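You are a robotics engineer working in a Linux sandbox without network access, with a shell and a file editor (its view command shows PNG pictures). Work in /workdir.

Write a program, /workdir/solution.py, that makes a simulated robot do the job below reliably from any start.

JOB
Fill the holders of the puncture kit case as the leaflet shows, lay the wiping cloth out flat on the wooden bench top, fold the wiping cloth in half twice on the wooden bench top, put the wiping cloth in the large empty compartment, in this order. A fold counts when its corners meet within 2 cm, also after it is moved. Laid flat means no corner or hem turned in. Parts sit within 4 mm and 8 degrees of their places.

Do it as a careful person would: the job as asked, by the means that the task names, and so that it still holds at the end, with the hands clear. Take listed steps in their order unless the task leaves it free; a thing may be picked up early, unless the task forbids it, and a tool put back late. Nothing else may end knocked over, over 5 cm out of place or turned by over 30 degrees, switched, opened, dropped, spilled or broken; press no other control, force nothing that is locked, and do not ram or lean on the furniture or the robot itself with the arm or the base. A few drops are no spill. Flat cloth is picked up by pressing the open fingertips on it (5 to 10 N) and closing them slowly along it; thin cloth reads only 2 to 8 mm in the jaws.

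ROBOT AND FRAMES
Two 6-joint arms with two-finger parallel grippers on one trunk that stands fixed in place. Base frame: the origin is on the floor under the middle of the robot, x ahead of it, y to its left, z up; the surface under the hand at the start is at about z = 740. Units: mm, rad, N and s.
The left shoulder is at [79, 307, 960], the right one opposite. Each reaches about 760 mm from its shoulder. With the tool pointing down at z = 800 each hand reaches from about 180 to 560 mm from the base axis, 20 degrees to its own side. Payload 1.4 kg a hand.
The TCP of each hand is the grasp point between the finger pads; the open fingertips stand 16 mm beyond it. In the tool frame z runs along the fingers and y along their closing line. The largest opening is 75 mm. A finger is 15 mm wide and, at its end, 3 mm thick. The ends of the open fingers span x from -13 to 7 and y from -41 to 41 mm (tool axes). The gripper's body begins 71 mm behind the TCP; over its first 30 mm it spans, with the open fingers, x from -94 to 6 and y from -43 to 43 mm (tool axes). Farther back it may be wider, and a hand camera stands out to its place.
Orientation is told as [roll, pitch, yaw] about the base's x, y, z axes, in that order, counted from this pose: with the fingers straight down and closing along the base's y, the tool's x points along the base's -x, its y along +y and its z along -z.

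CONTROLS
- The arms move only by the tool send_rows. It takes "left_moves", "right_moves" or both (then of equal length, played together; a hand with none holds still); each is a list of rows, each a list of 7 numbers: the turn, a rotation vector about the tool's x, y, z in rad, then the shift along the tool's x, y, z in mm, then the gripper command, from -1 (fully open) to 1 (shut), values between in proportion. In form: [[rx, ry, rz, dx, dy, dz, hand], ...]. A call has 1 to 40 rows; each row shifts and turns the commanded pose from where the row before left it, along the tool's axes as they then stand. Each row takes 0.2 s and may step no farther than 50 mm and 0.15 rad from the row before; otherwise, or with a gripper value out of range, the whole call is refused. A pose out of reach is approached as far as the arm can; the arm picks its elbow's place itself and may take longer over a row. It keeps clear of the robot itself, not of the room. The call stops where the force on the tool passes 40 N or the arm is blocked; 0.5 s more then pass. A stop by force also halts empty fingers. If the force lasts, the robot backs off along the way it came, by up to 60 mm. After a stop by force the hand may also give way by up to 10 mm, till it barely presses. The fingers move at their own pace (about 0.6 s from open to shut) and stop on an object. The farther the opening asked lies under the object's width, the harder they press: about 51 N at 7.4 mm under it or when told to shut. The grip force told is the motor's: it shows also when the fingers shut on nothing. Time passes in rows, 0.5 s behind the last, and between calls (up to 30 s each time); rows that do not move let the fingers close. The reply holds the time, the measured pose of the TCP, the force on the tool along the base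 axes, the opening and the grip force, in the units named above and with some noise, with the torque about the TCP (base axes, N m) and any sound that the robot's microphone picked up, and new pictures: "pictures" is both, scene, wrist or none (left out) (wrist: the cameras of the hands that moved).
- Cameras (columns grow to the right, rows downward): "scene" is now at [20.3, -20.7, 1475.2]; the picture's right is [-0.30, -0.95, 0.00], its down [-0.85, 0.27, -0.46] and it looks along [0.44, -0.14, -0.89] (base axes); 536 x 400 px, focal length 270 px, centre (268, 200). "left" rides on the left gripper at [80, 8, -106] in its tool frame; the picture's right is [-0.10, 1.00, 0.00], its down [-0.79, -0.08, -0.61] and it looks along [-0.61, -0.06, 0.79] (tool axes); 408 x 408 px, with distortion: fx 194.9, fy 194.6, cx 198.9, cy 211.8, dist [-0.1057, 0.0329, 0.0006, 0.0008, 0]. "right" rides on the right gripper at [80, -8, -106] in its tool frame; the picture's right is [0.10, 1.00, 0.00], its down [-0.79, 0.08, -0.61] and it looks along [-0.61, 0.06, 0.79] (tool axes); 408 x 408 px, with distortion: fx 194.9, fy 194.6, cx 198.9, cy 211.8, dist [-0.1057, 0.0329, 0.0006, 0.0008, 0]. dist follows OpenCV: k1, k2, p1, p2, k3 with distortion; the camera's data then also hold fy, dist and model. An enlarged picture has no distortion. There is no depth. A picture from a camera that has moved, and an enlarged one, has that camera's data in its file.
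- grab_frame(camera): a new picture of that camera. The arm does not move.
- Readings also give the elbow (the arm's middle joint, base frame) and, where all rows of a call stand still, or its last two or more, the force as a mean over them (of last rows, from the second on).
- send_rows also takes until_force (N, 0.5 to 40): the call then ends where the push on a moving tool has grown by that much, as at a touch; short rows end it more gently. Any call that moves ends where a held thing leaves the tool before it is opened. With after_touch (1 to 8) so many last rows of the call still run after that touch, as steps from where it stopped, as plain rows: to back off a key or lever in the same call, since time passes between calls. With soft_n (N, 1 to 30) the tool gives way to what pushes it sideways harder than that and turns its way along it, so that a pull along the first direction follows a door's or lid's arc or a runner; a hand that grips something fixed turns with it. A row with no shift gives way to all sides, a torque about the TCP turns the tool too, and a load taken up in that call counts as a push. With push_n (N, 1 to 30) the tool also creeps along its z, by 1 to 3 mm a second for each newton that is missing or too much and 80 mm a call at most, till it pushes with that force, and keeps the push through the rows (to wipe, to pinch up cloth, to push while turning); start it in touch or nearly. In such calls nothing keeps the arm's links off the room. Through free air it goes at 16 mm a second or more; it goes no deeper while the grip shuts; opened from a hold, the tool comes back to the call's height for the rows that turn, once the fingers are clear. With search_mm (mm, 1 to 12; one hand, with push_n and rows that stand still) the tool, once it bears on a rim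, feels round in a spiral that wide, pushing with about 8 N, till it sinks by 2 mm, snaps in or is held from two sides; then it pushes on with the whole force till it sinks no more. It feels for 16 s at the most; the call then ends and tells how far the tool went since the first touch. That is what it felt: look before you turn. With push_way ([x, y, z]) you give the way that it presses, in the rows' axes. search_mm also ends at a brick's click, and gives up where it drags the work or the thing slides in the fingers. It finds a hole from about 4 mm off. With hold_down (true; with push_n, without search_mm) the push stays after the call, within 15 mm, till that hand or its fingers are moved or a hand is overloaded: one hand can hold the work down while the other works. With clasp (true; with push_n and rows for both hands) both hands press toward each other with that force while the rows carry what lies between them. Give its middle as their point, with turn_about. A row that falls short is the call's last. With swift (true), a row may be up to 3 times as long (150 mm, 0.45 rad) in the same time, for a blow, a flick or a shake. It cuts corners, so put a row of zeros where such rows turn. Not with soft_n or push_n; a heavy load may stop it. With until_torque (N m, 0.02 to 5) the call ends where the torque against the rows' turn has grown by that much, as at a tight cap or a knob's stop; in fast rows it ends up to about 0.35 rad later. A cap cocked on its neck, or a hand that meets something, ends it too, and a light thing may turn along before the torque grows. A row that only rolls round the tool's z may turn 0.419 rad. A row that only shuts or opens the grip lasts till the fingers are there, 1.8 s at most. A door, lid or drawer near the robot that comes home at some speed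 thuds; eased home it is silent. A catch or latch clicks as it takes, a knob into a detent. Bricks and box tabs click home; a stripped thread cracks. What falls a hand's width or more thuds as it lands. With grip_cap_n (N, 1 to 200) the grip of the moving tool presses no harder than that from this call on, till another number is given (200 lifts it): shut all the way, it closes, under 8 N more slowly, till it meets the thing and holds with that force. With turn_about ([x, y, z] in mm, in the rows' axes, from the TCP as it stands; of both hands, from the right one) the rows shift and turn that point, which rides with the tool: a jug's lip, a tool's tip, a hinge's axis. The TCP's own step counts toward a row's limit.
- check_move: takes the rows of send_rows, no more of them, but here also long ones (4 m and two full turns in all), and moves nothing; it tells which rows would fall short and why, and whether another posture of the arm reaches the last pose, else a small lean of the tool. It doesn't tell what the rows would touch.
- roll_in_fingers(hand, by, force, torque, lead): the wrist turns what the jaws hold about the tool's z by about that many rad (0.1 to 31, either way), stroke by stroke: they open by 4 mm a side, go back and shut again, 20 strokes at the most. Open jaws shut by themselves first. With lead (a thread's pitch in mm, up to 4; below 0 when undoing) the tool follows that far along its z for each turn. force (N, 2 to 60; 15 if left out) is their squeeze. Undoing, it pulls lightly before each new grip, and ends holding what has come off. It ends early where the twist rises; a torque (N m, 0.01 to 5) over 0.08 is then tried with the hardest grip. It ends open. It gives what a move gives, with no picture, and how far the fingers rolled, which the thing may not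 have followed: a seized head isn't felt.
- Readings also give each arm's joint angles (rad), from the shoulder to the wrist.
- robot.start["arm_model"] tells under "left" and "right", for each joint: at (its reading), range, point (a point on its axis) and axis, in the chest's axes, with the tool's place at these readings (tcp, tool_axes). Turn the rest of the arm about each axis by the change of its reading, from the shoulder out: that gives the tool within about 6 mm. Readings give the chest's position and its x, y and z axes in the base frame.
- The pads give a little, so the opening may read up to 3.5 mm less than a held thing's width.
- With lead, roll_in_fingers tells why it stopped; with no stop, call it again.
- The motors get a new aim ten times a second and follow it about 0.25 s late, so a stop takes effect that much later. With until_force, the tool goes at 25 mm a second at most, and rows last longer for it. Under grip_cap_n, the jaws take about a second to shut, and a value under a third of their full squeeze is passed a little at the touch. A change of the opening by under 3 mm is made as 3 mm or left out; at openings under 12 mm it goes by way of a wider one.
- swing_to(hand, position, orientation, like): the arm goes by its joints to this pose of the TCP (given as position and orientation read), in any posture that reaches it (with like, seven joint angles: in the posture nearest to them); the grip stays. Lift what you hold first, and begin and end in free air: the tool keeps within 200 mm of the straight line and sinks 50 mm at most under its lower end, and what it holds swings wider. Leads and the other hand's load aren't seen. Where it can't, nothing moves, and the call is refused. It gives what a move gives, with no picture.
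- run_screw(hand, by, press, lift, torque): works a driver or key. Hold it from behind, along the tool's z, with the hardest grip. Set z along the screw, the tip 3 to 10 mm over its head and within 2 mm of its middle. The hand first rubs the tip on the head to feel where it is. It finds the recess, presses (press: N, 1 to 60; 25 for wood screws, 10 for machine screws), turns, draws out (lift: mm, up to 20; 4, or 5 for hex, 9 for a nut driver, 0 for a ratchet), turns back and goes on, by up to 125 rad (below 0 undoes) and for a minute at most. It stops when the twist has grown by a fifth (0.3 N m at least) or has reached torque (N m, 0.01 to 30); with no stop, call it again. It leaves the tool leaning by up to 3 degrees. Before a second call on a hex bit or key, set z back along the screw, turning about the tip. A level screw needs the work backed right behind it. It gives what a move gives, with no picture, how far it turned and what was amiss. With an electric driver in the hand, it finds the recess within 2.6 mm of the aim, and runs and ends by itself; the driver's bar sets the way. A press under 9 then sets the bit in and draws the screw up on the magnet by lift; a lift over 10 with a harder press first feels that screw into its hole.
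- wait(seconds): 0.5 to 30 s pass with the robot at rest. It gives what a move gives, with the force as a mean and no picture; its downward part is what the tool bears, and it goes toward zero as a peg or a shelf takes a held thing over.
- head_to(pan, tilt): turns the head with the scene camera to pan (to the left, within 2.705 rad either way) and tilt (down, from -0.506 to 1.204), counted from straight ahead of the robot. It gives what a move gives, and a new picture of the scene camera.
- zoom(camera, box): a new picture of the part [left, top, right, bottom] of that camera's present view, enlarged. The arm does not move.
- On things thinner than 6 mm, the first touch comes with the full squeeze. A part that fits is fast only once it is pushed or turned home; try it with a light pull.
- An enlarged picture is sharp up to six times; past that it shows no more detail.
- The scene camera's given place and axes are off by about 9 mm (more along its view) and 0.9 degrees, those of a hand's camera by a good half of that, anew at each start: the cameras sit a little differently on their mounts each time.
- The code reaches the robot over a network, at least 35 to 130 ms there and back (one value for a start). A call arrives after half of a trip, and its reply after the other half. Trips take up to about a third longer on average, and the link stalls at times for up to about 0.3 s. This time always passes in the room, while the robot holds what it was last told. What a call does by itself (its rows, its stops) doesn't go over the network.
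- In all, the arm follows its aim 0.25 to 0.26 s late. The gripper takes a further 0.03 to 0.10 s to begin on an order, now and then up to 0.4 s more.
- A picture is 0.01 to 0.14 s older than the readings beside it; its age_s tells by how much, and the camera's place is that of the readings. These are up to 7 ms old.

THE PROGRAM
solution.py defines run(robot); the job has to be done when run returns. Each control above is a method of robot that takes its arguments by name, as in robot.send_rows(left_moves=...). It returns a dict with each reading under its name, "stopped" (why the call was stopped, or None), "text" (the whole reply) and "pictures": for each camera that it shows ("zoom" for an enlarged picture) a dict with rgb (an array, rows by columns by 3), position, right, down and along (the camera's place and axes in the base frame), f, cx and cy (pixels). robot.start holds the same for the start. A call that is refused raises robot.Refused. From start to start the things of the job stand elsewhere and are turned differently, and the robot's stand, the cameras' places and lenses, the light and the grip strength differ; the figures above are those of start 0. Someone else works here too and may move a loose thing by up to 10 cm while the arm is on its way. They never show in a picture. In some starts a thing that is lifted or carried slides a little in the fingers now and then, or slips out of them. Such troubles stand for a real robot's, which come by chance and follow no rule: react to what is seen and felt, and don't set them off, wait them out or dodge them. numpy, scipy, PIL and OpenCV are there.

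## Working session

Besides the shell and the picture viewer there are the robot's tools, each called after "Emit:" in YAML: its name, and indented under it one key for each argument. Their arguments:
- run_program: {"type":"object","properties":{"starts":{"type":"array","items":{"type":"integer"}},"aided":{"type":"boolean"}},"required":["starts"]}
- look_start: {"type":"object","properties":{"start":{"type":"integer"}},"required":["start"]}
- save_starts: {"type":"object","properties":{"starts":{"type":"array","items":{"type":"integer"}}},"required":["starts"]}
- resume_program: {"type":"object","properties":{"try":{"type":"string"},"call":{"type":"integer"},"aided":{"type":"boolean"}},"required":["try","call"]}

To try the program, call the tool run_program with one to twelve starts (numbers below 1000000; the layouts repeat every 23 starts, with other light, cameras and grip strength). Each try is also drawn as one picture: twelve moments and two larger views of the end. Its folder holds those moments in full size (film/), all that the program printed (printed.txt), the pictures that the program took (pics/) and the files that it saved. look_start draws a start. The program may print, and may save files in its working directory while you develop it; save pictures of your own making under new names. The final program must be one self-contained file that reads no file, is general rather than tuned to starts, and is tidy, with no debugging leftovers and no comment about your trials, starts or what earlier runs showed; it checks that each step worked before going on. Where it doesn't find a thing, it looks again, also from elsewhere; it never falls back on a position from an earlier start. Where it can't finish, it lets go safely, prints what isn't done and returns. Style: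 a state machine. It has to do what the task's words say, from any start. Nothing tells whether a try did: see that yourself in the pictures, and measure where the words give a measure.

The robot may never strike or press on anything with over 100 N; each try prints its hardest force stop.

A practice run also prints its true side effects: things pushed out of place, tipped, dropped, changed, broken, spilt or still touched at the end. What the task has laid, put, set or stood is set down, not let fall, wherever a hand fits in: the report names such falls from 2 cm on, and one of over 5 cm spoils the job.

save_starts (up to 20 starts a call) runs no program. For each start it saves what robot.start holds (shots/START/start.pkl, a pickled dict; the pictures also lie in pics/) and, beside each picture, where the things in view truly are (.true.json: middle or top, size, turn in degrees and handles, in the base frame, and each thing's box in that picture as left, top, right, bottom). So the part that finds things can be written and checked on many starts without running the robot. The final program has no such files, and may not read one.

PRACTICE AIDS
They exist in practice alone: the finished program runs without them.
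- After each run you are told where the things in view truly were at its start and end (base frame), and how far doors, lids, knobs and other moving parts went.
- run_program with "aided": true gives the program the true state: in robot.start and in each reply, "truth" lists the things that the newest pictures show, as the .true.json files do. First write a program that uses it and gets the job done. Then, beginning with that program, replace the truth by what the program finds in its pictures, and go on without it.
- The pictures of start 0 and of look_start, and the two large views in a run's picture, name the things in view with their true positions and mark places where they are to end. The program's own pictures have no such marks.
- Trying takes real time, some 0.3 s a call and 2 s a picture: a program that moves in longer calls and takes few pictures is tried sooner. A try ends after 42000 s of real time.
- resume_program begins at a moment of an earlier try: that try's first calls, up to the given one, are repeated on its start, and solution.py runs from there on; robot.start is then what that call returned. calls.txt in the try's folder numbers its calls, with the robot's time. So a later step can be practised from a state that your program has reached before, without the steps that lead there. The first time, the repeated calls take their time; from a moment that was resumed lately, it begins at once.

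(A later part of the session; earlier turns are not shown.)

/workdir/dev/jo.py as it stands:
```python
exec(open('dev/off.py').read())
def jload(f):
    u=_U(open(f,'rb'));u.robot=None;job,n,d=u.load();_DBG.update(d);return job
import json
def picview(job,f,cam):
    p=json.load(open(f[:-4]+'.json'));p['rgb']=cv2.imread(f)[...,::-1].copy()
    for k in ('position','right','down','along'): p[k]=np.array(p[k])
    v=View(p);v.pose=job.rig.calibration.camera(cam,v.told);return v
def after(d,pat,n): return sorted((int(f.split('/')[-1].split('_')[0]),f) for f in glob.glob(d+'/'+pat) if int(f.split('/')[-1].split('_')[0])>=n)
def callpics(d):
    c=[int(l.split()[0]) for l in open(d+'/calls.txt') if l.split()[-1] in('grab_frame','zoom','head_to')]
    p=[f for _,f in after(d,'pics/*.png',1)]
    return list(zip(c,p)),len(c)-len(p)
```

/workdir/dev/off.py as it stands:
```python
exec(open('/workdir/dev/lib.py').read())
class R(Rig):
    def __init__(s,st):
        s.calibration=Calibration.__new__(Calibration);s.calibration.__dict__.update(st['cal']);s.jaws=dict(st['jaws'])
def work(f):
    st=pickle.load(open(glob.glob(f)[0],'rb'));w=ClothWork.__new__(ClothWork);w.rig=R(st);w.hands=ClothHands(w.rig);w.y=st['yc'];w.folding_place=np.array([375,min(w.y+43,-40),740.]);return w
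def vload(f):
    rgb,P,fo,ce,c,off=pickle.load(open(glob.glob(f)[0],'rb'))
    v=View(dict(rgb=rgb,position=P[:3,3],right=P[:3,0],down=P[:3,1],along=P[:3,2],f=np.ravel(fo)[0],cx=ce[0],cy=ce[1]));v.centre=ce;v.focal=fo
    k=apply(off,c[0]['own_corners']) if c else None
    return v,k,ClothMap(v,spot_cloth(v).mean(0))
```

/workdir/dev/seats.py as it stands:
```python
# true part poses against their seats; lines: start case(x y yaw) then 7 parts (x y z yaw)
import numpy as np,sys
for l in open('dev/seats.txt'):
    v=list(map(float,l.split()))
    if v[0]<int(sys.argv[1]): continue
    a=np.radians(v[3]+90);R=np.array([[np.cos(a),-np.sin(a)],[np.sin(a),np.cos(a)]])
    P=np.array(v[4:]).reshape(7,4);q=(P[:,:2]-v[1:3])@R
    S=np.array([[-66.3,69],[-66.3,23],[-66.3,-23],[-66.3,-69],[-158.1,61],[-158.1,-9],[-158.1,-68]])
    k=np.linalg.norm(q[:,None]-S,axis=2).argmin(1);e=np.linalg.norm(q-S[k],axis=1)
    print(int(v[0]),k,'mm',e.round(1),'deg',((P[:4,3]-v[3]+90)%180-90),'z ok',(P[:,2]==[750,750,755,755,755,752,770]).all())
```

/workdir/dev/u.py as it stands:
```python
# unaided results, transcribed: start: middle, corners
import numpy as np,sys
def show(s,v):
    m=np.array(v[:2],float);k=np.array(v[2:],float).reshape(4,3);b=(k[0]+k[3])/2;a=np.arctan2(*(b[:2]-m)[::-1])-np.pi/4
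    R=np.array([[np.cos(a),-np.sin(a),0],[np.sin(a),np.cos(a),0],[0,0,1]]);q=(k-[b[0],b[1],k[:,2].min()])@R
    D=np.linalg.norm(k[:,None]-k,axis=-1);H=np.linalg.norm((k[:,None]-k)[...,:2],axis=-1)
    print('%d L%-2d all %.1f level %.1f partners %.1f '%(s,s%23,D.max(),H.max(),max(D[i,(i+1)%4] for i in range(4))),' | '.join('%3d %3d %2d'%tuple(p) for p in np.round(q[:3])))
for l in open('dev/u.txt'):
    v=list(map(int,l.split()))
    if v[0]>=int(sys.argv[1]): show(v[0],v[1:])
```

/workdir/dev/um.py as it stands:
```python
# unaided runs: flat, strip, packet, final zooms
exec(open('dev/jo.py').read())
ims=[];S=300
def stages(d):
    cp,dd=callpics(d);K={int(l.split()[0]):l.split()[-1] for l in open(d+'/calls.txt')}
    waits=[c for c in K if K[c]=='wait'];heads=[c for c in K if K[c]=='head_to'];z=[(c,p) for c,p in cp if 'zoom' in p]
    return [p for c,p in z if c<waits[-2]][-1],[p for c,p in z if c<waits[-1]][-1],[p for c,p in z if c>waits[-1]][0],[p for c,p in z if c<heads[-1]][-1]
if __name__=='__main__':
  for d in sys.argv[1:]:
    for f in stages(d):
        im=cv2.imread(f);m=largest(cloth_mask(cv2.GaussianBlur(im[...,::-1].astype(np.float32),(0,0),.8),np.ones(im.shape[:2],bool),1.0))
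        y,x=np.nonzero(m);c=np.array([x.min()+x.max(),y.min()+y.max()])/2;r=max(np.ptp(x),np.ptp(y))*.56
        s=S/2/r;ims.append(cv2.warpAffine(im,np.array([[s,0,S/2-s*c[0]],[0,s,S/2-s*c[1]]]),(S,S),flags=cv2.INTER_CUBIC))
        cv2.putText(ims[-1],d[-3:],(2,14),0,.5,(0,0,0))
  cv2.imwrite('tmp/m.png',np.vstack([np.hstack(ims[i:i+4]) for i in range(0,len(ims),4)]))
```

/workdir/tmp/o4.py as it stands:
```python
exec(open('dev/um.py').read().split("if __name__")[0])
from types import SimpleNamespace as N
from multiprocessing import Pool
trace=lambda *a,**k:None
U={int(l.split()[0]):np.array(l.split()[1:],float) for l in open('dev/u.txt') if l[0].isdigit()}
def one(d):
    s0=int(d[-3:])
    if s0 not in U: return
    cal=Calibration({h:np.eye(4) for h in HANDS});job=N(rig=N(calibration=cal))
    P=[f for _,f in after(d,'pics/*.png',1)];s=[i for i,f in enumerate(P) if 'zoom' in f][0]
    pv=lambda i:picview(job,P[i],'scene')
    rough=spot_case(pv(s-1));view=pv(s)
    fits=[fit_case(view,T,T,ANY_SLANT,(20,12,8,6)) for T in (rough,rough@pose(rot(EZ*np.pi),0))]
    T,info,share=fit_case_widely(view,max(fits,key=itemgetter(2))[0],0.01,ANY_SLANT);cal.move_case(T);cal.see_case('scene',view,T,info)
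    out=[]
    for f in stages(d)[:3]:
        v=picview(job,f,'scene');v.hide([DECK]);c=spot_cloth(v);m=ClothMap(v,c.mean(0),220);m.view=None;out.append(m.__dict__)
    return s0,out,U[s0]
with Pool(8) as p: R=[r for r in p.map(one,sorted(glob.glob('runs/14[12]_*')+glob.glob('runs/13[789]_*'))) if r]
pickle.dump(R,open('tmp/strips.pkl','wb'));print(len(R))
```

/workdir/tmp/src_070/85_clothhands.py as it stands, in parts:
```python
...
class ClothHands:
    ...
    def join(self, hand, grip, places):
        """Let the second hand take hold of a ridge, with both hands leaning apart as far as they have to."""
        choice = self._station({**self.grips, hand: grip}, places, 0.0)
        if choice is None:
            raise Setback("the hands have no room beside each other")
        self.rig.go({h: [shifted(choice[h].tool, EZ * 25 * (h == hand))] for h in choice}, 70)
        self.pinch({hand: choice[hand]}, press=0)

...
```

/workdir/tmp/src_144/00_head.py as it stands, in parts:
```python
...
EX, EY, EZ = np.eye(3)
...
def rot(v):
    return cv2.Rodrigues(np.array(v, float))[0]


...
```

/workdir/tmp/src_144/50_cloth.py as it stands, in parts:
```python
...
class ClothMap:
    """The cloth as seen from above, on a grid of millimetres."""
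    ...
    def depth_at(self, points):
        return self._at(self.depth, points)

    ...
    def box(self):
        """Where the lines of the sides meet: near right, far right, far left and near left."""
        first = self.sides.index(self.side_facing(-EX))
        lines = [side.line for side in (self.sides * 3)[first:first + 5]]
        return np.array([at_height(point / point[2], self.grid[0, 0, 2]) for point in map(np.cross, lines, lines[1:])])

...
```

```bash
cd /workdir && sed -i "s/runs\/14\[12\]_\*/runs\/14[124]_*/" tmp/o4.py && timeout 550 python3 tmp/o4.py && cat > tmp/o6.py <<'EOF'
exec(open('dev/off.py').read())
trace=lambda *a,**k:None
R=pickle.load(open('tmp/strips.pkl','rb'));rows=[]
def mk(d): m=ClothMap.__new__(ClothMap);m.__dict__.update(d);return m
for s,ms,v in R:
    m=v[:2];k=v[2:].reshape(4,3);b=(k[0]+k[3])/2;a=np.arctan2(*(b[:2]-m)[::-1])-np.pi/4
    q=(k-[b[0],b[1],k[:,2].min()])@rot(EZ*a)
    f=mk(ms[0]);c=mk(ms[1])
    rows.append((-f.depth_at(f.box)[1],s,-f.depth_at(f.box),-c.depth_at(c.box),q,np.linalg.norm(c.box[2]-c.box[1])))
for h,s,d,d2,q,far in sorted(rows,key=lambda r:-r[0])[:34]:
    print(s,'L%-2d'%(s%23),'flat %.1f %.1f'%(d[0],d[1]),'strip %.1f far %.0f'%(d2[1],far),' | '.join('%3d %3d %2d'%tuple(p) for p in np.round(q[:3])),' gap %.1f'%np.linalg.norm(q[:,None]-q,axis=-1).max())
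EOF
python3 tmp/o6.py
```

```text
70
264 L11 flat 2.4 13.0 strip 10.7 far 280  -4   6  3 |   4 -14 12 |  -4  -2  6  gap 23.0
218 L11 flat 10.1 10.0 strip 8.9 far 276   0   1  1 |  -2   6 12 |   4   3 14  gap 14.9
208 L1  flat 6.8 9.4 strip 5.9 far 276   0   0  1 |  -4   6 12 |   4   1 15  gap 15.6
195 L11 flat 5.4 9.4 strip 4.3 far 279   0   2  2 |  -1   1  9 |   2  -1 10  gap 10.2
267 L14 flat 8.2 9.3 strip 7.8 far 276  -1  -1  2 |   1   5 14 |   5   2 15  gap 15.6
232 L2  flat 8.6 8.5 strip 8.2 far 284  -7   4  2 |   0   3 11 |   7   0 13  gap 17.9
185 L1  flat 5.9 8.4 strip 7.8 far 275   0   0  1 |  -3   2 11 |   4  -1 15  gap 15.3
244 L14 flat 4.2 8.4 strip 6.0 far 276   0   0  2 |  -6  -5 15 |   1  -6 20  gap 21.0
231 L1  flat 4.8 8.4 strip 5.5 far 275   0   1  1 |  -4   4 11 |   2   3 15  gap 15.5
249 L19 flat 1.2 8.2 strip 6.9 far 280   0   1  2 |  -2  -1 11 |   3   1 14  gap 14.5
198 L14 flat 11.9 8.1 strip 6.6 far 274   0   1  1 |  -4   0 15 |   1  -1 20  gap 20.0
221 L14 flat 11.4 8.0 strip 5.6 far 277   1  -1  2 | -14  -4 10 |   5   0 18  gap 20.7
226 L19 flat -0.8 7.7 strip 7.5 far 278   1   2  2 |  -5  -5 11 |   5  -1 16  gap 17.1
251 L21 flat 1.4 7.6 strip 3.5 far 279   0   1  2 |  -3  -2 11 |   5  -1 15  gap 15.8
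222 L15 flat 4.1 7.5 strip 6.8 far 280   0   1  2 |   1  -3 11 |   5  -3 14  gap 15.2
192 L8  flat 2.3 7.4 strip 6.4 far 276   0   0  2 |   1   0 10 |   2  -5  9  gap 10.3
241 L11 flat 1.6 7.4 strip 15.9 far 293  -6  10  2 |  -5 -13  5 |   3  -1  9  gap 23.2
186 L2  flat 5.2 7.1 strip 6.6 far 278  -1  -1  2 |   2   2 12 |   8  -3 13  gap 15.4
230 L0  flat 1.5 7.0 strip 1.9 far 277   1   0  2 |   1   1  6 |   5   1  7  gap 8.8
209 L2  flat 7.5 6.9 strip 7.4 far 277  -1   1  2 |   2   0 10 |   6  -1 13  gap 13.9
228 L21 flat -0.3 6.7 strip 9.2 far 277  12  -4  2 |   5 -11 11 |  15 -24  3  gap 39.7
203 L19 flat 1.2 6.6 strip 6.1 far 278   0   2  2 |  -4  -3 12 |   2  -2 16  gap 16.1
211 L4  flat 4.5 6.6 strip 5.3 far 274   0   0  3 |   4  -3 10 |   4  -6 10  gap 12.2
205 L21 flat 2.1 6.6 strip 6.5 far 279   0   1  2 |  -1  -2 11 |   3  -2 13  gap 13.4
215 L8  flat 1.7 6.5 strip 6.0 far 277   0   0  3 |  -1  -3 10 |   1  -5 11  gap 12.1
252 L22 flat 2.4 6.5 strip 6.9 far 277   0   1  2 |   1   0  8 |   3  -3  9  gap 9.5
219 L12 flat 1.7 6.4 strip 6.9 far 278   0   0  3 |   0  -2 10 |   0  -5  9  gap 10.1
240 L10 flat 3.0 6.3 strip 4.9 far 277  -1   1  2 |  -2   3  5 |  -1   2  7  gap 7.7
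199 L15 flat 3.7 6.3 strip 7.6 far 281   0   3  2 |  -2  -5 11 |   3  -4 15  gap 15.4
245 L15 flat 4.2 6.2 strip 8.4 far 279  -1   1  2 |  -4  -4 12 |  -1  -2 15  gap 15.1
204 L20 flat 4.8 6.1 strip 6.5 far 277   0   2  2 |   1  -1  5 |   4  -3  6  gap 7.2
220 L13 flat -2.2 6.0 strip 3.1 far 285  -6   6  2 |  10  -6  6 |  13  -6  7  gap 23.1
213 L6  flat 2.7 6.0 strip 7.2 far 276   0   2  2 |   1  -1  9 |   4  -5 10  gap 11.2
238 L8  flat 2.4 5.9 strip 6.4 far 276   0   1  2 |  -1   1 10 |   1  -2 10  gap 10.2
```

```bash
cd /workdir && tail -1 dev/seats.txt && cat >> dev/seats.txt <<'EOF'
231 385 -124 120 475 -151 750 120 452 -111 750 120 430 -72 755 119 407 -32 755 120 553 -100 755 -179 518 -38 752 -144 490 14 770 170
232 345 -50 -90 279 -27 750 -90 279 21 750 -90 280 -73 755 -90 278 -119 755 -90 187 12 755 -102 187 -59 752 -44 187 -119 770 -118
233 414 41 -101 355 76 750 -101 364 121 750 -102 337 -13 755 -101 346 31 755 -101 273 133 755 -148 258 65 752 -149 246 6 770 -66
234 404 98 -91 340 168 750 -90 339 121 750 -90 339 75 755 -91 338 31 755 -91 247 161 755 -128 246 91 752 -150 245 31 770 -178
235 422 -156 -87 355 -136 750 -87 353 -91 750 -87 356 -181 755 -87 358 -227 755 -87 260 -103 755 -96 264 -174 752 18 267 -232 770 69
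236 456 -199 -104 409 -115 750 -104 398 -161 750 -103 377 -250 755 -104 388 -205 755 -104 316 -102 755 -100 301 -171 752 -103 287 -228 770 176
237 454 -94 -95 391 -67 750 -95 395 -21 750 -95 383 -158 755 -95 385 -112 755 -95 302 -21 755 -99 296 -90 752 -114 290 -149 770 -155
238 409 -46 -76 338 -40 750 -77 329 3 750 -76 362 -129 755 -76 349 -84 755 -75 240 -26 755 -103 257 -94 752 114 272 -151 770 -53
239 398 -268 -75 330 -264 750 -74 317 -219 750 -74 342 -307 755 107 354 -351 755 106 230 -252 755 -79 249 -319 752 -104 264 -375 770 77
240 355 -207 79 405 -286 750 78 414 -243 750 78 432 -152 755 79 423 -197 755 79 497 -298 755 -64 512 -230 752 111 523 -171 770 107
252 437 45 -96 375 75 750 -97 380 120 750 -97 364 -17 755 -96 371 29 755 -96 287 123 755 -73 279 53 752 -124 272 -5 770 172
264 433 -37 -98 371 -6 750 -98 377 39 750 -98 364 -50 755 82 359 -96 755 -96 284 45 755 37 275 -23 752 52 267 -83 770 -49
EOF
python3 dev/seats.py 231 | tail -12; cmp solution.py tmp/solution_144.py
```

```text
244 456 -107 -78 376 -55 750 -78 386 -100 750 -78 405 -188 755 -76 396 -142 755 -78 288 -81 755 0 304 -150 752 0 317 -207 770 0
231 [0 1 2 3 4 5 6] mm [2.  1.9 1.4 1.3 2.3 1.  2.1] deg [ 0.  0. -1.  0.] z ok True
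232 [1 0 2 3 4 5 6] mm [0.3 2.  1.3 0.7 1.  0.1 1. ] deg [0. 0. 0. 0.] z ok True
233 [1 0 3 2 4 5 6] mm [1.7 2.  1.7 1.5 3.2 2.8 1.6] deg [ 0. -1.  0.  0.] z ok True
234 [0 1 2 3 4 5 6] mm [1.1 1.5 2.1 1.7 0.8 0.8 1.8] deg [1. 1. 0. 0.] z ok True
235 [1 0 2 3 4 5 6] mm [0.6 0.9 1.7 2.  1.  0.9 0.7] deg [0. 0. 0. 0.] z ok True
236 [0 1 3 2 4 5 6] mm [1.2 0.8 2.  1.9 1.4 1.6 1.5] deg [0. 1. 0. 0.] z ok True
237 [1 0 3 2 4 5 6] mm [2.  1.8 1.5 1.3 1.6 0.9 1.2] deg [0. 0. 0. 0.] z ok True
238 [1 0 3 2 4 5 6] mm [1.1 2.2 0.6 1.3 1.3 1.3 0.8] deg [-1.  0.  0.  1.] z ok True
239 [1 0 2 3 4 5 6] mm [2.3 1.  2.1 2.3 2.1 2.  1.2] deg [1. 1. 2. 1.] z ok True
240 [0 1 3 2 4 5 6] mm [2.4 1.9 1.3 1.5 1.8 1.7 0.6] deg [-1. -1.  0.  0.] z ok True
252 [1 0 3 2 4 5 6] mm [1.5 1.8 0.3 2.3 1.2 0.5 1.3] deg [-1. -1.  0.  0.] z ok True
264 [1 0 2 3 4 5 6] mm [1.1 1.6 0.6 1.3 1.  0.9 0.7] deg [0. 0. 0. 2.] z ok True
```

Emit:
run_program:
  starts: [265,266,290,268,269,270,271,272,273,274,275,276]

```text
start 265: the program ran to its end; ended at 908 s after 620 calls; force stops 0; side effects: none; picture: runs/145_start265/film.png
truly, at the start (base frame, mm): puncture kit case middle [449.0, -153.0, 751.0], turned -73.0 degrees; tyre lever middle [380.0, 193.0, 755.0], turned -90.0 degrees; tyre lever middle [380.0, 103.0, 755.0], turned -90.0 degrees; gas cartridge middle [380.0, 147.0, 760.0], turned -90.0 degrees; gas cartridge middle [380.0, 57.0, 760.0], turned -90.0 degrees; patch tin middle [250.0, 64.0, 760.0], turned -90.0 degrees; spoke key middle [250.0, 134.0, 757.0], turned -90.0 degrees; glue bottle middle [257.0, 246.0, 753.0], turned 180.0 degrees; wiping cloth middle [610.0, 206.0, 755.0], its own corners [[632.0, 230.0, 741.0], [674.0, 159.0, 741.0],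 [527.0, 148.0, 743.0], [554.0, 328.0, 741.0]], 30% lying open; wooden bench top top [590.0, -300.0, 740.0], turned -90.0 degrees; large empty compartment top [541.0, -125.0, 744.0], turned -73.0 degrees; puncture parts board middle [320.0, 125.0, 746.0], turned -90.0 degrees
truly, at the end (base frame, mm): puncture kit case middle [433.0, -155.0, 751.0], turned -72.0 degrees; tyre lever middle [362.0, -154.0, 750.0], turned -72.0 degrees; tyre lever middle [349.0, -111.0, 750.0], turned -72.0 degrees; gas cartridge middle [392.0, -240.0, 755.0], turned -72.0 degrees; gas cartridge middle [376.0, -198.0, 755.0], turned -73.0 degrees; patch tin middle [263.0, -146.0, 755.0], turned -122.0 degrees; spoke key middle [285.0, -213.0, 752.0], turned -128.0 degrees; glue bottle middle [304.0, -268.0, 770.0], turned 8.0 degrees; wiping cloth middle [543.0, -127.0, 748.0], its own corners [[585.0, -46.0, 748.0], [584.0, -54.0, 756.0], [591.0, -48.0, 761.0], [586.0, -48.0, 745.0]], 26% lying open; wooden bench top top [590.0, -300.0, 740.0], turned -90.0 degrees; large empty compartment top [525.0, -126.0, 744.0], turned -72.0 degrees; puncture parts board middle [320.0, 125.0, 746.0], turned -90.0 degrees
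The kit is packed.

start 266: the program ran to its end; ended at 920 s after 601 calls; force stops 0; side effects: none; picture: runs/145_start266/film.png
truly, at the start (base frame, mm): puncture kit case middle [459.0, -104.0, 751.0], turned -79.0 degrees; tyre lever middle [478.0, 270.0, 755.0], turned 139.0 degrees; tyre lever middle [446.0, 151.0, 755.0], turned -80.0 degrees; gas cartridge middle [439.0, 194.0, 760.0], turned -80.0 degrees; gas cartridge middle [454.0, 105.0, 760.0], turned -80.0 degrees; patch tin middle [352.0, 98.0, 760.0], turned -52.0 degrees; spoke key middle [321.0, 170.0, 757.0], turned -160.0 degrees; glue bottle middle [317.0, 236.0, 775.0], turned -124.0 degrees; wiping cloth middle [710.0, 245.0, 755.0], its own corners [[736.0, 271.0, 747.0], [775.0, 217.0, 741.0], [625.0, 151.0, 741.0], [617.0, 343.0, 741.0]], 32% lying open; wooden bench top top [640.0, -250.0, 740.0], turned -90.0 degrees; large empty compartment top [553.0, -86.0, 744.0], turned -79.0 degrees; puncture parts board middle [384.0, 162.0, 746.0], turned -80.0 degrees; torch middle [488.0, 744.0, 970.0], turned 1.0 degrees
truly, at the end (base frame, mm): puncture kit case middle [447.0, -111.0, 751.0], turned -80.0 degrees; tyre lever middle [378.0, -98.0, 750.0], turned -80.0 degrees; tyre lever middle [372.0, -53.0, 750.0], turned -81.0 degrees; gas cartridge middle [388.0, -145.0, 755.0], turned -80.0 degrees; gas cartridge middle [392.0, -191.0, 755.0], turned -81.0 degrees; patch tin middle [281.0, -77.0, 755.0], turned -64.0 degrees; spoke key middle [293.0, -146.0, 752.0], turned 110.0 degrees; glue bottle middle [303.0, -205.0, 770.0], turned -147.0 degrees; wiping cloth middle [548.0, -96.0, 748.0], its own corners [[597.0, -17.0, 747.0], [595.0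, -18.0, 754.0], [598.0, -17.0, 756.0], [597.0, -21.0, 745.0]], 26% lying open; wooden bench top top [640.0, -250.0, 740.0], turned -90.0 degrees; large empty compartment top [542.0, -95.0, 744.0], turned -80.0 degrees; puncture parts board middle [384.0, 162.0, 746.0], turned -80.0 degrees
Setback in place: a move was stopped: stopped in row 7 (left hand): the held thing left the tool; the commanded pose is now the measured one
The kit is packed.

start 290: the program ran to its end; ended at 1053 s after 679 calls; force stops 0; side effects: none; picture: runs/145_start290/film.png
truly, at the start (base frame, mm): puncture kit case middle [474.0, -106.0, 751.0], turned -79.0 degrees; tyre lever middle [464.0, 243.0, 755.0], turned -94.0 degrees; tyre lever middle [458.0, 154.0, 755.0], turned -94.0 degrees; gas cartridge middle [427.0, 200.0, 760.0], turned 79.0 degrees; gas cartridge middle [455.0, 108.0, 760.0], turned -94.0 degrees; patch tin middle [362.0, 126.0, 760.0], turned 83.0 degrees; spoke key middle [330.0, 193.0, 757.0], turned -94.0 degrees; glue bottle middle [318.0, 270.0, 775.0], turned 12.0 degrees; wiping cloth middle [653.0, 198.0, 759.0], its own corners [[687.0, 237.0, 744.0], [715.0, 177.0, 741.0], [569.0, 144.0, 741.0], [565.0, 292.0, 741.0]], 27% lying open; large empty compartment top [568.0, -87.0, 744.0], turned -79.0 degrees; torch middle [489.0, 744.0, 970.0], turned 1.0 degrees; puncture parts board middle [399.0, 179.0, 746.0], turned -94.0 degrees
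truly, at the end (base frame, mm): puncture kit case middle [462.0, -104.0, 751.0], turned -77.0 degrees; tyre lever middle [381.0, -53.0, 750.0], turned -77.0 degrees; tyre lever middle [391.0, -98.0, 750.0], turned -77.0 degrees; gas cartridge middle [413.0, -186.0, 755.0], turned -76.0 degrees; gas cartridge middle [402.0, -142.0, 755.0], turned -77.0 degrees; patch tin middle [293.0, -81.0, 755.0], turned 58.0 degrees; spoke key middle [310.0, -149.0, 752.0], turned 125.0 degrees; glue bottle middle [324.0, -207.0, 770.0], turned -6.0 degrees; wiping cloth middle [553.0, -80.0, 749.0], its own corners [[592.0, -1.0, 747.0], [586.0, -2.0, 760.0], [591.0, -2.0, 765.0], [593.0, 0.0, 745.0]], 26% lying open; wooden bench top top [640.0, -250.0, 740.0], turned -90.0 degrees; large empty compartment top [555.0, -82.0, 744.0], turned -77.0 degrees; puncture parts board middle [399.0, 179.0, 746.0], turned -94.0 degrees
The kit is packed.

start 268: the program ran to its end; ended at 904 s after 605 calls; force stops 0; side effects: none; picture: runs/145_start268/film.png
truly, at the start (base frame, mm): puncture kit case middle [509.0, -108.0, 751.0], turned -105.0 degrees; tyre lever middle [374.0, 264.0, 755.0], turned 142.0 degrees; tyre lever middle [443.0, 142.0, 755.0], turned -92.0 degrees; gas cartridge middle [387.0, 181.0, 760.0], turned -98.0 degrees; gas cartridge middle [442.0, 96.0, 760.0], turned -92.0 degrees; patch tin middle [312.0, 108.0, 760.0], turned -92.0 degrees; spoke key middle [303.0, 165.0, 757.0], turned 83.0 degrees; glue bottle middle [297.0, 261.0, 775.0], turned 48.0 degrees; wiping cloth middle [696.0, 203.0, 757.0], its own corners [[736.0, 236.0, 745.0], [761.0, 156.0, 741.0], [597.0, 145.0, 743.0], [656.0, 317.0, 742.0]], 29%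 lying open; wooden bench top top [640.0, -250.0, 740.0], turned -90.0 degrees; large empty compartment top [602.0, -132.0, 744.0], turned -105.0 degrees; puncture parts board middle [384.0, 166.0, 746.0], turned -92.0 degrees
truly, at the end (base frame, mm): puncture kit case middle [513.0, -115.0, 751.0], turned -107.0 degrees; tyre lever middle [457.0, -74.0, 750.0], turned -107.0 degrees; tyre lever middle [470.0, -30.0, 750.0], turned -106.0 degrees; gas cartridge middle [444.0, -119.0, 755.0], turned -107.0 degrees; gas cartridge middle [428.0, -162.0, 755.0], turned -107.0 degrees; patch tin middle [379.0, -12.0, 755.0], turned -94.0 degrees; spoke key middle [359.0, -79.0, 752.0], turned 75.0 degrees; glue bottle middle [341.0, -134.0, 770.0], turned -88.0 degrees; wiping cloth middle [609.0, -153.0, 748.0], its own corners [[689.0, -111.0, 747.0], [689.0, -114.0, 755.0], [692.0, -114.0, 758.0], [693.0, -121.0, 745.0]], 26% lying open; wooden bench top top [640.0, -250.0, 740.0], turned -90.0 degrees; large empty compartment top [605.0, -142.0, 744.0], turned -107.0 degrees; puncture parts board middle [384.0, 166.0, 746.0], turned -92.0 degrees
The kit is packed.

start 269: the program ran to its end; ended at 819 s after 536 calls; force stops 0; side effects: none; picture: runs/145_start269/film.png
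truly, at the start (base frame, mm): puncture kit case middle [447.0, -62.0, 751.0], turned -83.0 degrees; tyre lever middle [403.0, 330.0, 751.0], turned -84.0 degrees; tyre lever middle [404.0, 203.0, 755.0], turned -87.0 degrees; gas cartridge middle [363.0, 248.0, 760.0], turned -102.0 degrees; gas cartridge middle [406.0, 156.0, 760.0], turned -87.0 degrees; patch tin middle [306.0, 145.0, 760.0], turned -5.0 degrees; spoke key middle [273.0, 228.0, 757.0], turned -87.0 degrees; glue bottle middle [270.0, 287.0, 775.0], turned -87.0 degrees; wiping cloth middle [612.0, 313.0, 753.0], its own corners [[631.0, 343.0, 743.0], [674.0, 288.0, 741.0], [513.0, 229.0, 741.0], [529.0, 422.0, 741.0]], 34% lying open; wooden bench top top [590.0, -200.0, 740.0], turned -90.0 degrees; large empty compartment top [542.0, -51.0, 744.0], turned -83.0 degrees; puncture parts board middle [343.0, 222.0, 746.0], turned -87.0 degrees
truly, at the end (base frame, mm): puncture kit case middle [434.0, -58.0, 751.0], turned -80.0 degrees; tyre lever middle [364.0, -48.0, 750.0], turned -80.0 degrees; tyre lever middle [356.0, -3.0, 750.0], turned -80.0 degrees; gas cartridge middle [382.0, -137.0, 755.0], turned -79.0 degrees; gas cartridge middle [371.0, -93.0, 755.0], turned 100.0 degrees; patch tin middle [267.0, -27.0, 755.0], turned -17.0 degrees; spoke key middle [280.0, -96.0, 752.0], turned -112.0 degrees; glue bottle middle [290.0, -153.0, 770.0], turned 153.0 degrees; wiping cloth middle [541.0, -44.0, 748.0], its own corners [[585.0, 36.0, 747.0], [588.0, 35.0, 754.0], [589.0, 32.0, 754.0], [586.0, 33.0, 745.0]], 26% lying open; wooden bench top top [590.0, -200.0, 740.0], turned -90.0 degrees; large empty compartment top [528.0, -41.0, 744.0], turned -80.0 degrees; puncture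 parts board middle [343.0, 222.0, 746.0], turned -87.0 degrees
The kit is packed.

start 270: the program ran to its end; ended at 837 s after 550 calls; force stops 0; side effects: none; picture: runs/145_start270/film.png
truly, at the start (base frame, mm): puncture kit case middle [409.0, -114.0, 751.0], turned -92.0 degrees; tyre lever middle [371.0, 211.0, 755.0], turned -60.0 degrees; tyre lever middle [351.0, 94.0, 755.0], turned -91.0 degrees; gas cartridge middle [352.0, 138.0, 760.0], turned -91.0 degrees; gas cartridge middle [350.0, 48.0, 760.0], turned -91.0 degrees; patch tin middle [220.0, 57.0, 760.0], turned -91.0 degrees; spoke key middle [221.0, 127.0, 757.0], turned -91.0 degrees; glue bottle middle [232.0, 195.0, 775.0], turned 37.0 degrees; wiping cloth middle [613.0, 208.0, 762.0], its own corners [[634.0, 223.0, 741.0], [677.0, 130.0, 741.0], [525.0, 161.0, 745.0], [582.0, 321.0, 742.0]], 27% lying open; wooden bench top top [540.0, -300.0, 740.0], turned -90.0 degrees; large empty compartment top [505.0, -118.0, 744.0], turned -92.0 degrees; puncture parts board middle [291.0, 117.0, 746.0], turned -91.0 degrees
truly, at the end (base frame, mm): puncture kit case middle [413.0, -118.0, 751.0], turned -92.0 degrees; tyre lever middle [348.0, -90.0, 750.0], turned -92.0 degrees; tyre lever middle [351.0, -44.0, 750.0], turned -92.0 degrees; gas cartridge middle [345.0, -184.0, 755.0], turned -93.0 degrees; gas cartridge middle [347.0, -138.0, 755.0], turned 88.0 degrees; patch tin middle [258.0, -49.0, 755.0], turned -120.0 degrees; spoke key middle [254.0, -120.0, 752.0], turned -112.0 degrees; glue bottle middle [253.0, -179.0, 770.0], turned 98.0 degrees; wiping cloth middle [524.0, -127.0, 748.0], its own corners [[591.0, -64.0, 747.0], [590.0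, -64.0, 749.0], [594.0, -66.0, 751.0], [592.0, -68.0, 745.0]], 26% lying open; wooden bench top top [540.0, -300.0, 740.0], turned -90.0 degrees; large empty compartment top [509.0, -121.0, 744.0], turned -92.0 degrees; torch middle [389.0, 694.0, 970.0], turned 1.0 degrees; puncture parts board middle [291.0, 118.0, 746.0], turned -91.0 degrees
The kit is packed.

start 271: the program ran to its end; ended at 1046 s after 666 calls; force stops 0; side effects: none; picture: runs/145_start271/film.png
truly, at the start (base frame, mm): puncture kit case middle [446.0, -235.0, 751.0], turned 96.0 degrees; tyre lever middle [417.0, 121.0, 751.0], turned -80.0 degrees; tyre lever middle [401.0, -4.0, 755.0], turned -90.0 degrees; gas cartridge middle [401.0, 40.0, 760.0], turned -90.0 degrees; gas cartridge middle [416.0, -50.0, 760.0], turned -89.0 degrees; patch tin middle [280.0, -66.0, 760.0], turned 153.0 degrees; spoke key middle [314.0, 18.0, 757.0], turned -87.0 degrees; glue bottle middle [291.0, 154.0, 753.0], turned 1.0 degrees; wiping cloth middle [609.0, 126.0, 755.0], its own corners [[681.0, 136.0, 741.0], [662.0, 65.0, 741.0], [499.0, 109.0, 743.0], [626.0, 236.0, 727.0]], 30% lying open; large empty compartment top [350.0, -246.0, 744.0], turned 96.0 degrees; torch middle [439.0, 594.0, 970.0], turned 1.0 degrees; puncture parts board middle [341.0, 18.0, 746.0], turned -90.0 degrees
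truly, at the end (base frame, mm): puncture kit case middle [451.0, -244.0, 751.0], turned 97.0 degrees; tyre lever middle [519.0, -259.0, 750.0], turned 97.0 degrees; tyre lever middle [526.0, -303.0, 750.0], turned 97.0 degrees; gas cartridge middle [513.0, -213.0, 755.0], turned 97.0 degrees; gas cartridge middle [508.0, -168.0, 755.0], turned 97.0 degrees; patch tin middle [615.0, -285.0, 755.0], turned 98.0 degrees; spoke key middle [606.0, -215.0, 752.0], turned -128.0 degrees; glue bottle middle [599.0, -157.0, 770.0], turned -35.0 degrees; wiping cloth middle [369.0, -259.0, 748.0], its own corners [[427.0, -188.0, 747.0], [425.0, -187.0, 753.0], [429.0, -189.0, 754.0], [428.0, -191.0, 745.0]], 26% lying open; wooden bench top top [590.0, -400.0, 740.0], turned -90.0 degrees; large empty compartment top [356.0, -256.0, 744.0], turned 97.0 degrees; torch middle [439.0, 594.0, 970.0], turned 1.0 degrees
The kit is packed.

start 272: the program ran to its end; ended at 893 s after 594 calls; force stops 0; side effects: none; picture: runs/145_start272/film.png
truly, at the start (base frame, mm): puncture kit case middle [405.0, -140.0, 751.0], turned -102.0 degrees; tyre lever middle [398.0, 185.0, 755.0], turned -89.0 degrees; tyre lever middle [399.0, 95.0, 755.0], turned -89.0 degrees; gas cartridge middle [398.0, 139.0, 760.0], turned -89.0 degrees; gas cartridge middle [399.0, 49.0, 760.0], turned -89.0 degrees; patch tin middle [279.0, 52.0, 760.0], turned 15.0 degrees; spoke key middle [268.0, 125.0, 757.0], turned -89.0 degrees; glue bottle middle [298.0, 195.0, 775.0], turned -83.0 degrees; wiping cloth middle [598.0, 155.0, 759.0], its own corners [[633.0, 175.0, 741.0], [656.0, 104.0, 741.0], [521.0, 88.0, 744.0], [564.0, 282.0, 741.0]], 30% lying open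; wooden bench top top [590.0, -300.0, 740.0], turned -90.0 degrees; large empty compartment top [499.0, -160.0, 744.0], turned -102.0 degrees; puncture parts board middle [339.0, 117.0, 746.0], turned -89.0 degrees
truly, at the end (base frame, mm): puncture kit case middle [407.0, -140.0, 751.0], turned -100.0 degrees; tyre lever middle [347.0, -105.0, 750.0], turned -101.0 degrees; tyre lever middle [356.0, -59.0, 750.0], turned -100.0 degrees; gas cartridge middle [330.0, -196.0, 755.0], turned -101.0 degrees; gas cartridge middle [339.0, -150.0, 755.0], turned -100.0 degrees; patch tin middle [262.0, -51.0, 755.0], turned 11.0 degrees; spoke key middle [249.0, -121.0, 752.0], turned -44.0 degrees; glue bottle middle [240.0, -179.0, 770.0], turned -32.0 degrees; wiping cloth middle [510.0, -160.0, 748.0], its own corners [[578.0, -98.0, 748.0], [567.0, -106.0, 755.0], [579.0, -98.0, 757.0], [578.0, -101.0, 745.0]], 26% lying open; wooden bench top top [590.0, -300.0, 740.0], turned -90.0 degrees; large empty compartment top [502.0, -157.0, 744.0], turned -100.0 degrees; puncture parts board middle [339.0, 117.0, 746.0], turned -89.0 degrees; torch middle [439.0, 694.0, 970.0], turned 1.0 degrees
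The kit is packed.

start 273: the program ran to its end; ended at 1042 s after 692 calls; force stops 0; side effects: none; picture: runs/145_start273/film.png
truly, at the start (base frame, mm): puncture kit case middle [338.0, -192.0, 751.0], turned -77.0 degrees; tyre lever middle [321.0, 177.0, 754.0], turned 158.0 degrees; tyre lever middle [251.0, 43.0, 755.0], turned -3.0 degrees; gas cartridge middle [320.0, 98.0, 760.0], turned -88.0 degrees; gas cartridge middle [358.0, 24.0, 760.0], turned 68.0 degrees; patch tin middle [193.0, 11.0, 760.0], turned -88.0 degrees; spoke key middle [245.0, 138.0, 757.0], turned -81.0 degrees; glue bottle middle [196.0, 158.0, 775.0], turned 34.0 degrees; wiping cloth middle [505.0, 158.0, 756.0], its own corners [[556.0, 179.0, 741.0], [586.0, 120.0, 741.0], [395.0, 121.0, 742.0], [466.0, 283.0, 741.0]], 30% lying open; wooden bench top top [540.0, -350.0, 740.0], turned -90.0 degrees; large empty compartment top [431.0, -170.0, 744.0], turned -77.0 degrees; puncture parts board middle [260.0, 74.0, 746.0], turned -88.0 degrees
truly, at the end (base frame, mm): puncture kit case middle [337.0, -194.0, 751.0], turned -76.0 degrees; tyre lever middle [268.0, -188.0, 750.0], turned -76.0 degrees; tyre lever middle [257.0, -142.0, 750.0], turned -75.0 degrees; gas cartridge middle [279.0, -231.0, 755.0], turned -76.0 degrees; gas cartridge middle [292.0, -276.0, 755.0], turned -76.0 degrees; patch tin middle [169.0, -173.0, 755.0], turned -34.0 degrees; spoke key middle [187.0, -242.0, 752.0], turned -85.0 degrees; glue bottle middle [201.0, -298.0, 770.0], turned 38.0 degrees; wiping cloth middle [436.0, -173.0, 748.0], its own corners [[475.0, -90.0, 746.0], [476.0, -89.0, 749.0], [478.0, -91.0, 750.0], [476.0, -93.0, 745.0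]], 26% lying open; wooden bench top top [540.0, -350.0, 740.0], turned -90.0 degrees; large empty compartment top [430.0, -170.0, 744.0], turned -76.0 degrees; torch middle [388.0, 644.0, 970.0], turned 1.0 degrees
Setback in place: the tyre lever does not sit in its holder
Setback in pick: the tyre lever was not gripped
Setback in pick: the gas cartridge is not where it was seen
The kit is packed.

start 274: the program ran to its end; ended at 867 s after 560 calls; force stops 0; side effects: none; picture: runs/145_start274/film.png
truly, at the start (base frame, mm): puncture kit case middle [356.0, -215.0, 751.0], turned -87.0 degrees; tyre lever middle [309.0, 179.0, 754.0], turned 17.0 degrees; tyre lever middle [309.0, 54.0, 755.0], turned -95.0 degrees; gas cartridge middle [313.0, 97.0, 760.0], turned -95.0 degrees; gas cartridge middle [338.0, 3.0, 760.0], turned -101.0 degrees; patch tin middle [177.0, 26.0, 760.0], turned -95.0 degrees; spoke key middle [198.0, 103.0, 757.0], turned 41.0 degrees; glue bottle middle [225.0, 152.0, 775.0], turned -173.0 degrees; wiping cloth middle [576.0, 206.0, 759.0], its own corners [[622.0, 229.0, 741.0], [639.0, 157.0, 741.0], [488.0, 156.0, 744.0], [541.0, 276.0, 692.0]], 26% lying open; wooden bench top top [540.0, -350.0, 740.0], turned -90.0 degrees; large empty compartment top [452.0, -210.0, 744.0], turned -87.0 degrees; puncture parts board middle [251.0, 80.0, 746.0], turned -95.0 degrees
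truly, at the end (base frame, mm): puncture kit case middle [359.0, -218.0, 751.0], turned -87.0 degrees; tyre lever middle [291.0, -200.0, 750.0], turned -86.0 degrees; tyre lever middle [288.0, -152.0, 750.0], turned -87.0 degrees; gas cartridge middle [296.0, -244.0, 755.0], turned -86.0 degrees; gas cartridge middle [298.0, -291.0, 755.0], turned -87.0 degrees; patch tin middle [197.0, -167.0, 755.0], turned -64.0 degrees; spoke key middle [202.0, -237.0, 752.0], turned 67.0 degrees; glue bottle middle [205.0, -296.0, 770.0], turned 136.0 degrees; wiping cloth middle [462.0, -216.0, 748.0], its own corners [[521.0, -144.0, 747.0], [516.0, -145.0, 756.0], [520.0, -145.0, 759.0], [520.0, -146.0, 745.0]], 26% lying open; wooden bench top top [540.0, -350.0, 740.0], turned -90.0 degrees; large empty compartment top [455.0, -213.0, 744.0], turned -87.0 degrees; torch middle [389.0, 644.0, 970.0], turned 1.0 degrees
The kit is packed.

start 275: the program ran to its end; ended at 767 s after 514 calls; force stops 0; side effects: none; picture: runs/145_start275/film.png
truly, at the start (base frame, mm): puncture kit case middle [432.0, 53.0, 751.0], turned -95.0 degrees; tyre lever middle [376.0, 385.0, 755.0], turned -91.0 degrees; tyre lever middle [374.0, 295.0, 755.0], turned -91.0 degrees; gas cartridge middle [375.0, 338.0, 760.0], turned -91.0 degrees; gas cartridge middle [373.0, 248.0, 760.0], turned -91.0 degrees; patch tin middle [268.0, 251.0, 760.0], turned -46.0 degrees; spoke key middle [236.0, 325.0, 757.0], turned -61.0 degrees; glue bottle middle [286.0, 395.0, 775.0], turned -111.0 degrees; wiping cloth middle [595.0, 408.0, 756.0], its own corners [[633.0, 449.0, 741.0], [672.0, 394.0, 741.0], [527.0, 317.0, 741.0], [534.0, 515.0, 741.0]], 30%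 lying open; wooden bench top top [590.0, -100.0, 740.0], turned -90.0 degrees; large empty compartment top [528.0, 44.0, 744.0], turned -95.0 degrees; puncture parts board middle [314.0, 318.0, 746.0], turned -91.0 degrees
truly, at the end (base frame, mm): puncture kit case middle [422.0, 54.0, 751.0], turned -93.0 degrees; tyre lever middle [361.0, 125.0, 750.0], turned -93.0 degrees; tyre lever middle [356.0, 79.0, 750.0], turned -93.0 degrees; gas cartridge middle [353.0, -12.0, 755.0], turned -93.0 degrees; gas cartridge middle [353.0, 35.0, 755.0], turned 88.0 degrees; patch tin middle [266.0, 122.0, 755.0], turned -66.0 degrees; spoke key middle [263.0, 52.0, 752.0], turned -100.0 degrees; glue bottle middle [260.0, -7.0, 770.0], turned -166.0 degrees; wiping cloth middle [517.0, 49.0, 748.0], its own corners [[575.0, 119.0, 747.0], [575.0, 119.0, 754.0], [578.0, 116.0, 754.0], [576.0, 118.0, 745.0]], 26% lying open; wooden bench top top [590.0, -100.0, 740.0], turned -90.0 degrees; large empty compartment top [518.0, 49.0, 744.0], turned -93.0 degrees; puncture parts board middle [314.0, 318.0, 746.0], turned -91.0 degrees
The kit is packed.

start 276: the program ran to its end; ended at 891 s after 596 calls; force stops 0; side effects: none; picture: runs/145_start276/film.png
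truly, at the start (base frame, mm): puncture kit case middle [422.0, -237.0, 751.0], turned -80.0 degrees; tyre lever middle [430.0, 115.0, 754.0], turned -154.0 degrees; tyre lever middle [375.0, 1.0, 755.0], turned -99.0 degrees; gas cartridge middle [381.0, 44.0, 760.0], turned -99.0 degrees; gas cartridge middle [368.0, -45.0, 760.0], turned -99.0 degrees; patch tin middle [240.0, -18.0, 760.0], turned -99.0 degrees; spoke key middle [251.0, 51.0, 757.0], turned -99.0 degrees; glue bottle middle [305.0, 110.0, 775.0], turned -87.0 degrees; wiping cloth middle [620.0, 58.0, 755.0], its own corners [[685.0, 81.0, 741.0], [686.0, 8.0, 741.0], [523.0, 1.0, 743.0], [595.0, 186.0, 741.0]], 31% lying open; wooden bench top top [590.0, -400.0, 740.0], turned -90.0 degrees; large empty compartment top [516.0, -221.0, 744.0], turned -80.0 degrees; puncture parts board middle [319.0, 31.0, 746.0], turned -99.0 degrees
truly, at the end (base frame, mm): puncture kit case middle [418.0, -238.0, 751.0], turned -80.0 degrees; tyre lever middle [350.0, -225.0, 750.0], turned -79.0 degrees; tyre lever middle [342.0, -180.0, 750.0], turned -80.0 degrees; gas cartridge middle [367.0, -318.0, 755.0], turned -80.0 degrees; gas cartridge middle [359.0, -271.0, 755.0], turned -80.0 degrees; patch tin middle [252.0, -206.0, 755.0], turned -114.0 degrees; spoke key middle [265.0, -274.0, 752.0], turned -155.0 degrees; glue bottle middle [276.0, -332.0, 770.0], turned -153.0 degrees; wiping cloth middle [527.0, -230.0, 748.0], its own corners [[578.0, -153.0, 748.0], [581.0, -155.0, 752.0], [585.0, -156.0, 753.0], [578.0, -154.0, 745.0]], 26% lying open; wooden bench top top [590.0, -400.0, 740.0], turned -90.0 degrees; large empty compartment top [513.0, -221.0, 744.0], turned -80.0 degrees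; torch middle [439.0, 594.0, 970.0], turned 1.0 degrees
Setback in pick: the tyre lever is not where it was seen
The kit is packed.
```

```bash
cd /workdir && cat >> dev/u.txt <<'EOF'
265 543 -127 585 -46 748 584 -54 756 591 -48 761 586 -48 745
266 548 -96 597 -17 747 595 -18 754 598 -17 756 597 -21 745
290 553 -80 592 -1 747 586 -2 760 591 -2 765 593 0 745
268 609 -153 689 -111 747 689 -114 755 692 -114 758 693 -121 745
269 541 -44 585 36 747 588 35 754 589 32 754 586 33 745
270 524 -127 591 -64 747 590 -64 749 594 -66 751 592 -68 745
271 369 -259 427 -188 747 425 -187 753 429 -189 754 428 -191 745
272 510 -160 578 -98 748 567 -106 755 579 -98 757 578 -101 745
273 436 -173 475 -90 746 476 -89 749 478 -91 750 476 -93 745
274 462 -216 521 -144 747 516 -145 756 520 -145 759 520 -146 745
275 517 49 575 119 747 575 119 754 578 116 754 576 118 745
276 527 -230 578 -153 748 581 -155 752 585 -156 753 578 -154 745
EOF
cat >> dev/seats.txt <<'EOF'
265 433 -155 -72 362 -154 750 -72 349 -111 750 -72 392 -240 755 -72 376 -198 755 -73 263 -146 755 -122 285 -213 752 -128 304 -268 770 8
266 447 -111 -80 378 -98 750 -80 372 -53 750 -81 388 -145 755 -80 392 -191 755 -81 281 -77 755 -64 293 -146 752 110 303 -205 770 -147
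290 462 -104 -77 381 -53 750 -77 391 -98 750 -77 413 -186 755 -76 402 -142 755 -77 293 -81 755 58 310 -149 752 125 324 -207 770 -6
268 513 -115 -107 457 -74 750 -107 470 -30 750 -106 444 -119 755 -107 428 -162 755 -107 379 -12 755 -94 359 -79 752 75 341 -134 770 -88
269 434 -58 -80 364 -48 750 -80 356 -3 750 -80 382 -137 755 -79 371 -93 755 100 267 -27 755 -17 280 -96 752 -112 290 -153 770 153
270 413 -118 -92 348 -90 750 -92 351 -44 750 -92 345 -184 755 -93 347 -138 755 88 258 -49 755 -120 254 -120 752 -112 253 -179 770 98
271 451 -244 97 519 -259 750 97 526 -303 750 97 513 -213 755 97 508 -168 755 97 615 -285 755 98 606 -215 752 -128 599 -157 770 -35
272 407 -140 -100 347 -105 750 -101 356 -59 750 -100 330 -196 755 -101 339 -150 755 -100 262 -51 755 11 249 -121 752 -44 240 -179 770 -32
273 337 -194 -76 268 -188 750 -76 257 -142 750 -75 279 -231 755 -76 292 -276 755 -76 169 -173 755 -34 187 -242 752 -85 201 -298 770 38
274 359 -218 -87 291 -200 750 -86 288 -152 750 -87 296 -244 755 -86 298 -291 755 -87 197 -167 755 -64 202 -237 752 67 205 -296 770 136
275 422 54 -93 361 125 750 -93 356 79 750 -93 353 -12 755 -93 353 35 755 88 266 122 755 -66 263 52 752 -100 260 -7 770 -166
276 418 -238 -80 350 -225 750 -79 342 -180 750 -80 367 -318 755 -80 359 -271 755 -80 252 -206 755 -114 265 -274 752 -155 276 -332 770 -153
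EOF
python3 dev/u.py 231 | tail -12; python3 dev/seats.py 231 | tail -12; python3 dev/uf.py runs/145_start{265,266,290,268,269,270,271,272,273,274,275,276}
```

```text
265 L12 all 16.8 level 9.2 partners 16.8    0   1  3 |  -3  -6 11 |   5  -3 16
266 L13 all 11.7 level 4.1 partners 11.7    0   2  2 |  -2   1  9 |   1   2 11
290 L14 all 20.2 level 7.3 partners 20.2   -1   0  2 |  -7   1 15 |  -2  -1 20
268 L15 all 14.8 level 10.8 partners 14.8   -4   4  2 |  -3   1 10 |   0   2 13
269 L16 all 9.5 level 5.7 partners 9.5    0   2  2 |   3   0  9 |   3  -3  9
270 L17 all 6.6 level 4.5 partners 6.6   -1   2  2 |  -2   2  4 |   2   0  6
271 L18 all 9.4 level 5.0 partners 9.3    0   2  2 |  -2   3  8 |   2   0  9
272 L19 all 15.7 level 14.4 partners 15.3    0   1  3 | -11  -7 10 |   1   2 12
273 L20 all 5.7 level 4.0 partners 5.7    0   2  1 |   1   2  4 |   3   0  5
274 L21 all 14.0 level 5.1 partners 14.0    1   1  2 |  -4   0 11 |   0   0 14
275 L22 all 9.4 level 4.2 partners 9.4    0   1  2 |   0   1  9 |   2  -3  9
276 L0  all 10.8 level 7.6 partners 10.8    0   0  3 |   3  -2  7 |   6  -4  8
265 [1 0 3 2 4 5 6] mm [0.9 1.2 1.3 1.2 0.8 0.7 0.6] deg [ 0.  0.  0. -1.] z ok True
266 [1 0 2 3 4 5 6] mm [1.9 2.8 2.3 1.8 1.4 1.3 0.4] deg [ 0. -1.  0. -1.] z ok True
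290 [0 1 3 2 4 5 6] mm [1.6 1.9 0.2 0.9 1.5 0.7 1.4] deg [0. 0. 1. 0.] z ok True
268 [1 0 2 3 4 5 6] mm [0.8 0.4 1.8 1.5 1.7 1.6 0.9] deg [0. 1. 0. 0.] z ok True
269 [1 0 3 2 4 5 6] mm [1.3 1.6 1.4 1.9 1.8 1.7 0.6] deg [0. 0. 1. 0.] z ok True
270 [1 0 3 2 4 5 6] mm [2.7 3.3 0.9 1.3 2.7 1.6 1.5] deg [ 0.  0. -1.  0.] z ok True
271 [1 0 2 3 4 5 6] mm [0.7 1.6 1.  0.7 0.5 1.1 0.7] deg [0. 0. 0. 0.] z ok True
272 [1 0 3 2 4 5 6] mm [1.5 2.8 0.5 1.7 1.5 0.8 0.7] deg [-1.  0. -1.  0.] z ok True
273 [1 0 2 3 4 5 6] mm [0.9 1.5 1.6 2.8 0.2 1.6 1. ] deg [0. 1. 0. 0.] z ok True
274 [1 0 2 3 4 5 6] mm [1.6 1.3 2.1 1.7 1.9 1.8 1.8] deg [1. 0. 1. 0.] z ok True
275 [0 1 3 2 4 5 6] mm [2.1 1.7 1.  1.7 1.8 1.4 1.5] deg [0. 0. 0. 1.] z ok True
276 [1 0 3 2 4 5 6] mm [2.3 2.  2.4 2.6 0.7 1.2 1.9] deg [1. 0. 0. 0.] z ok True
```

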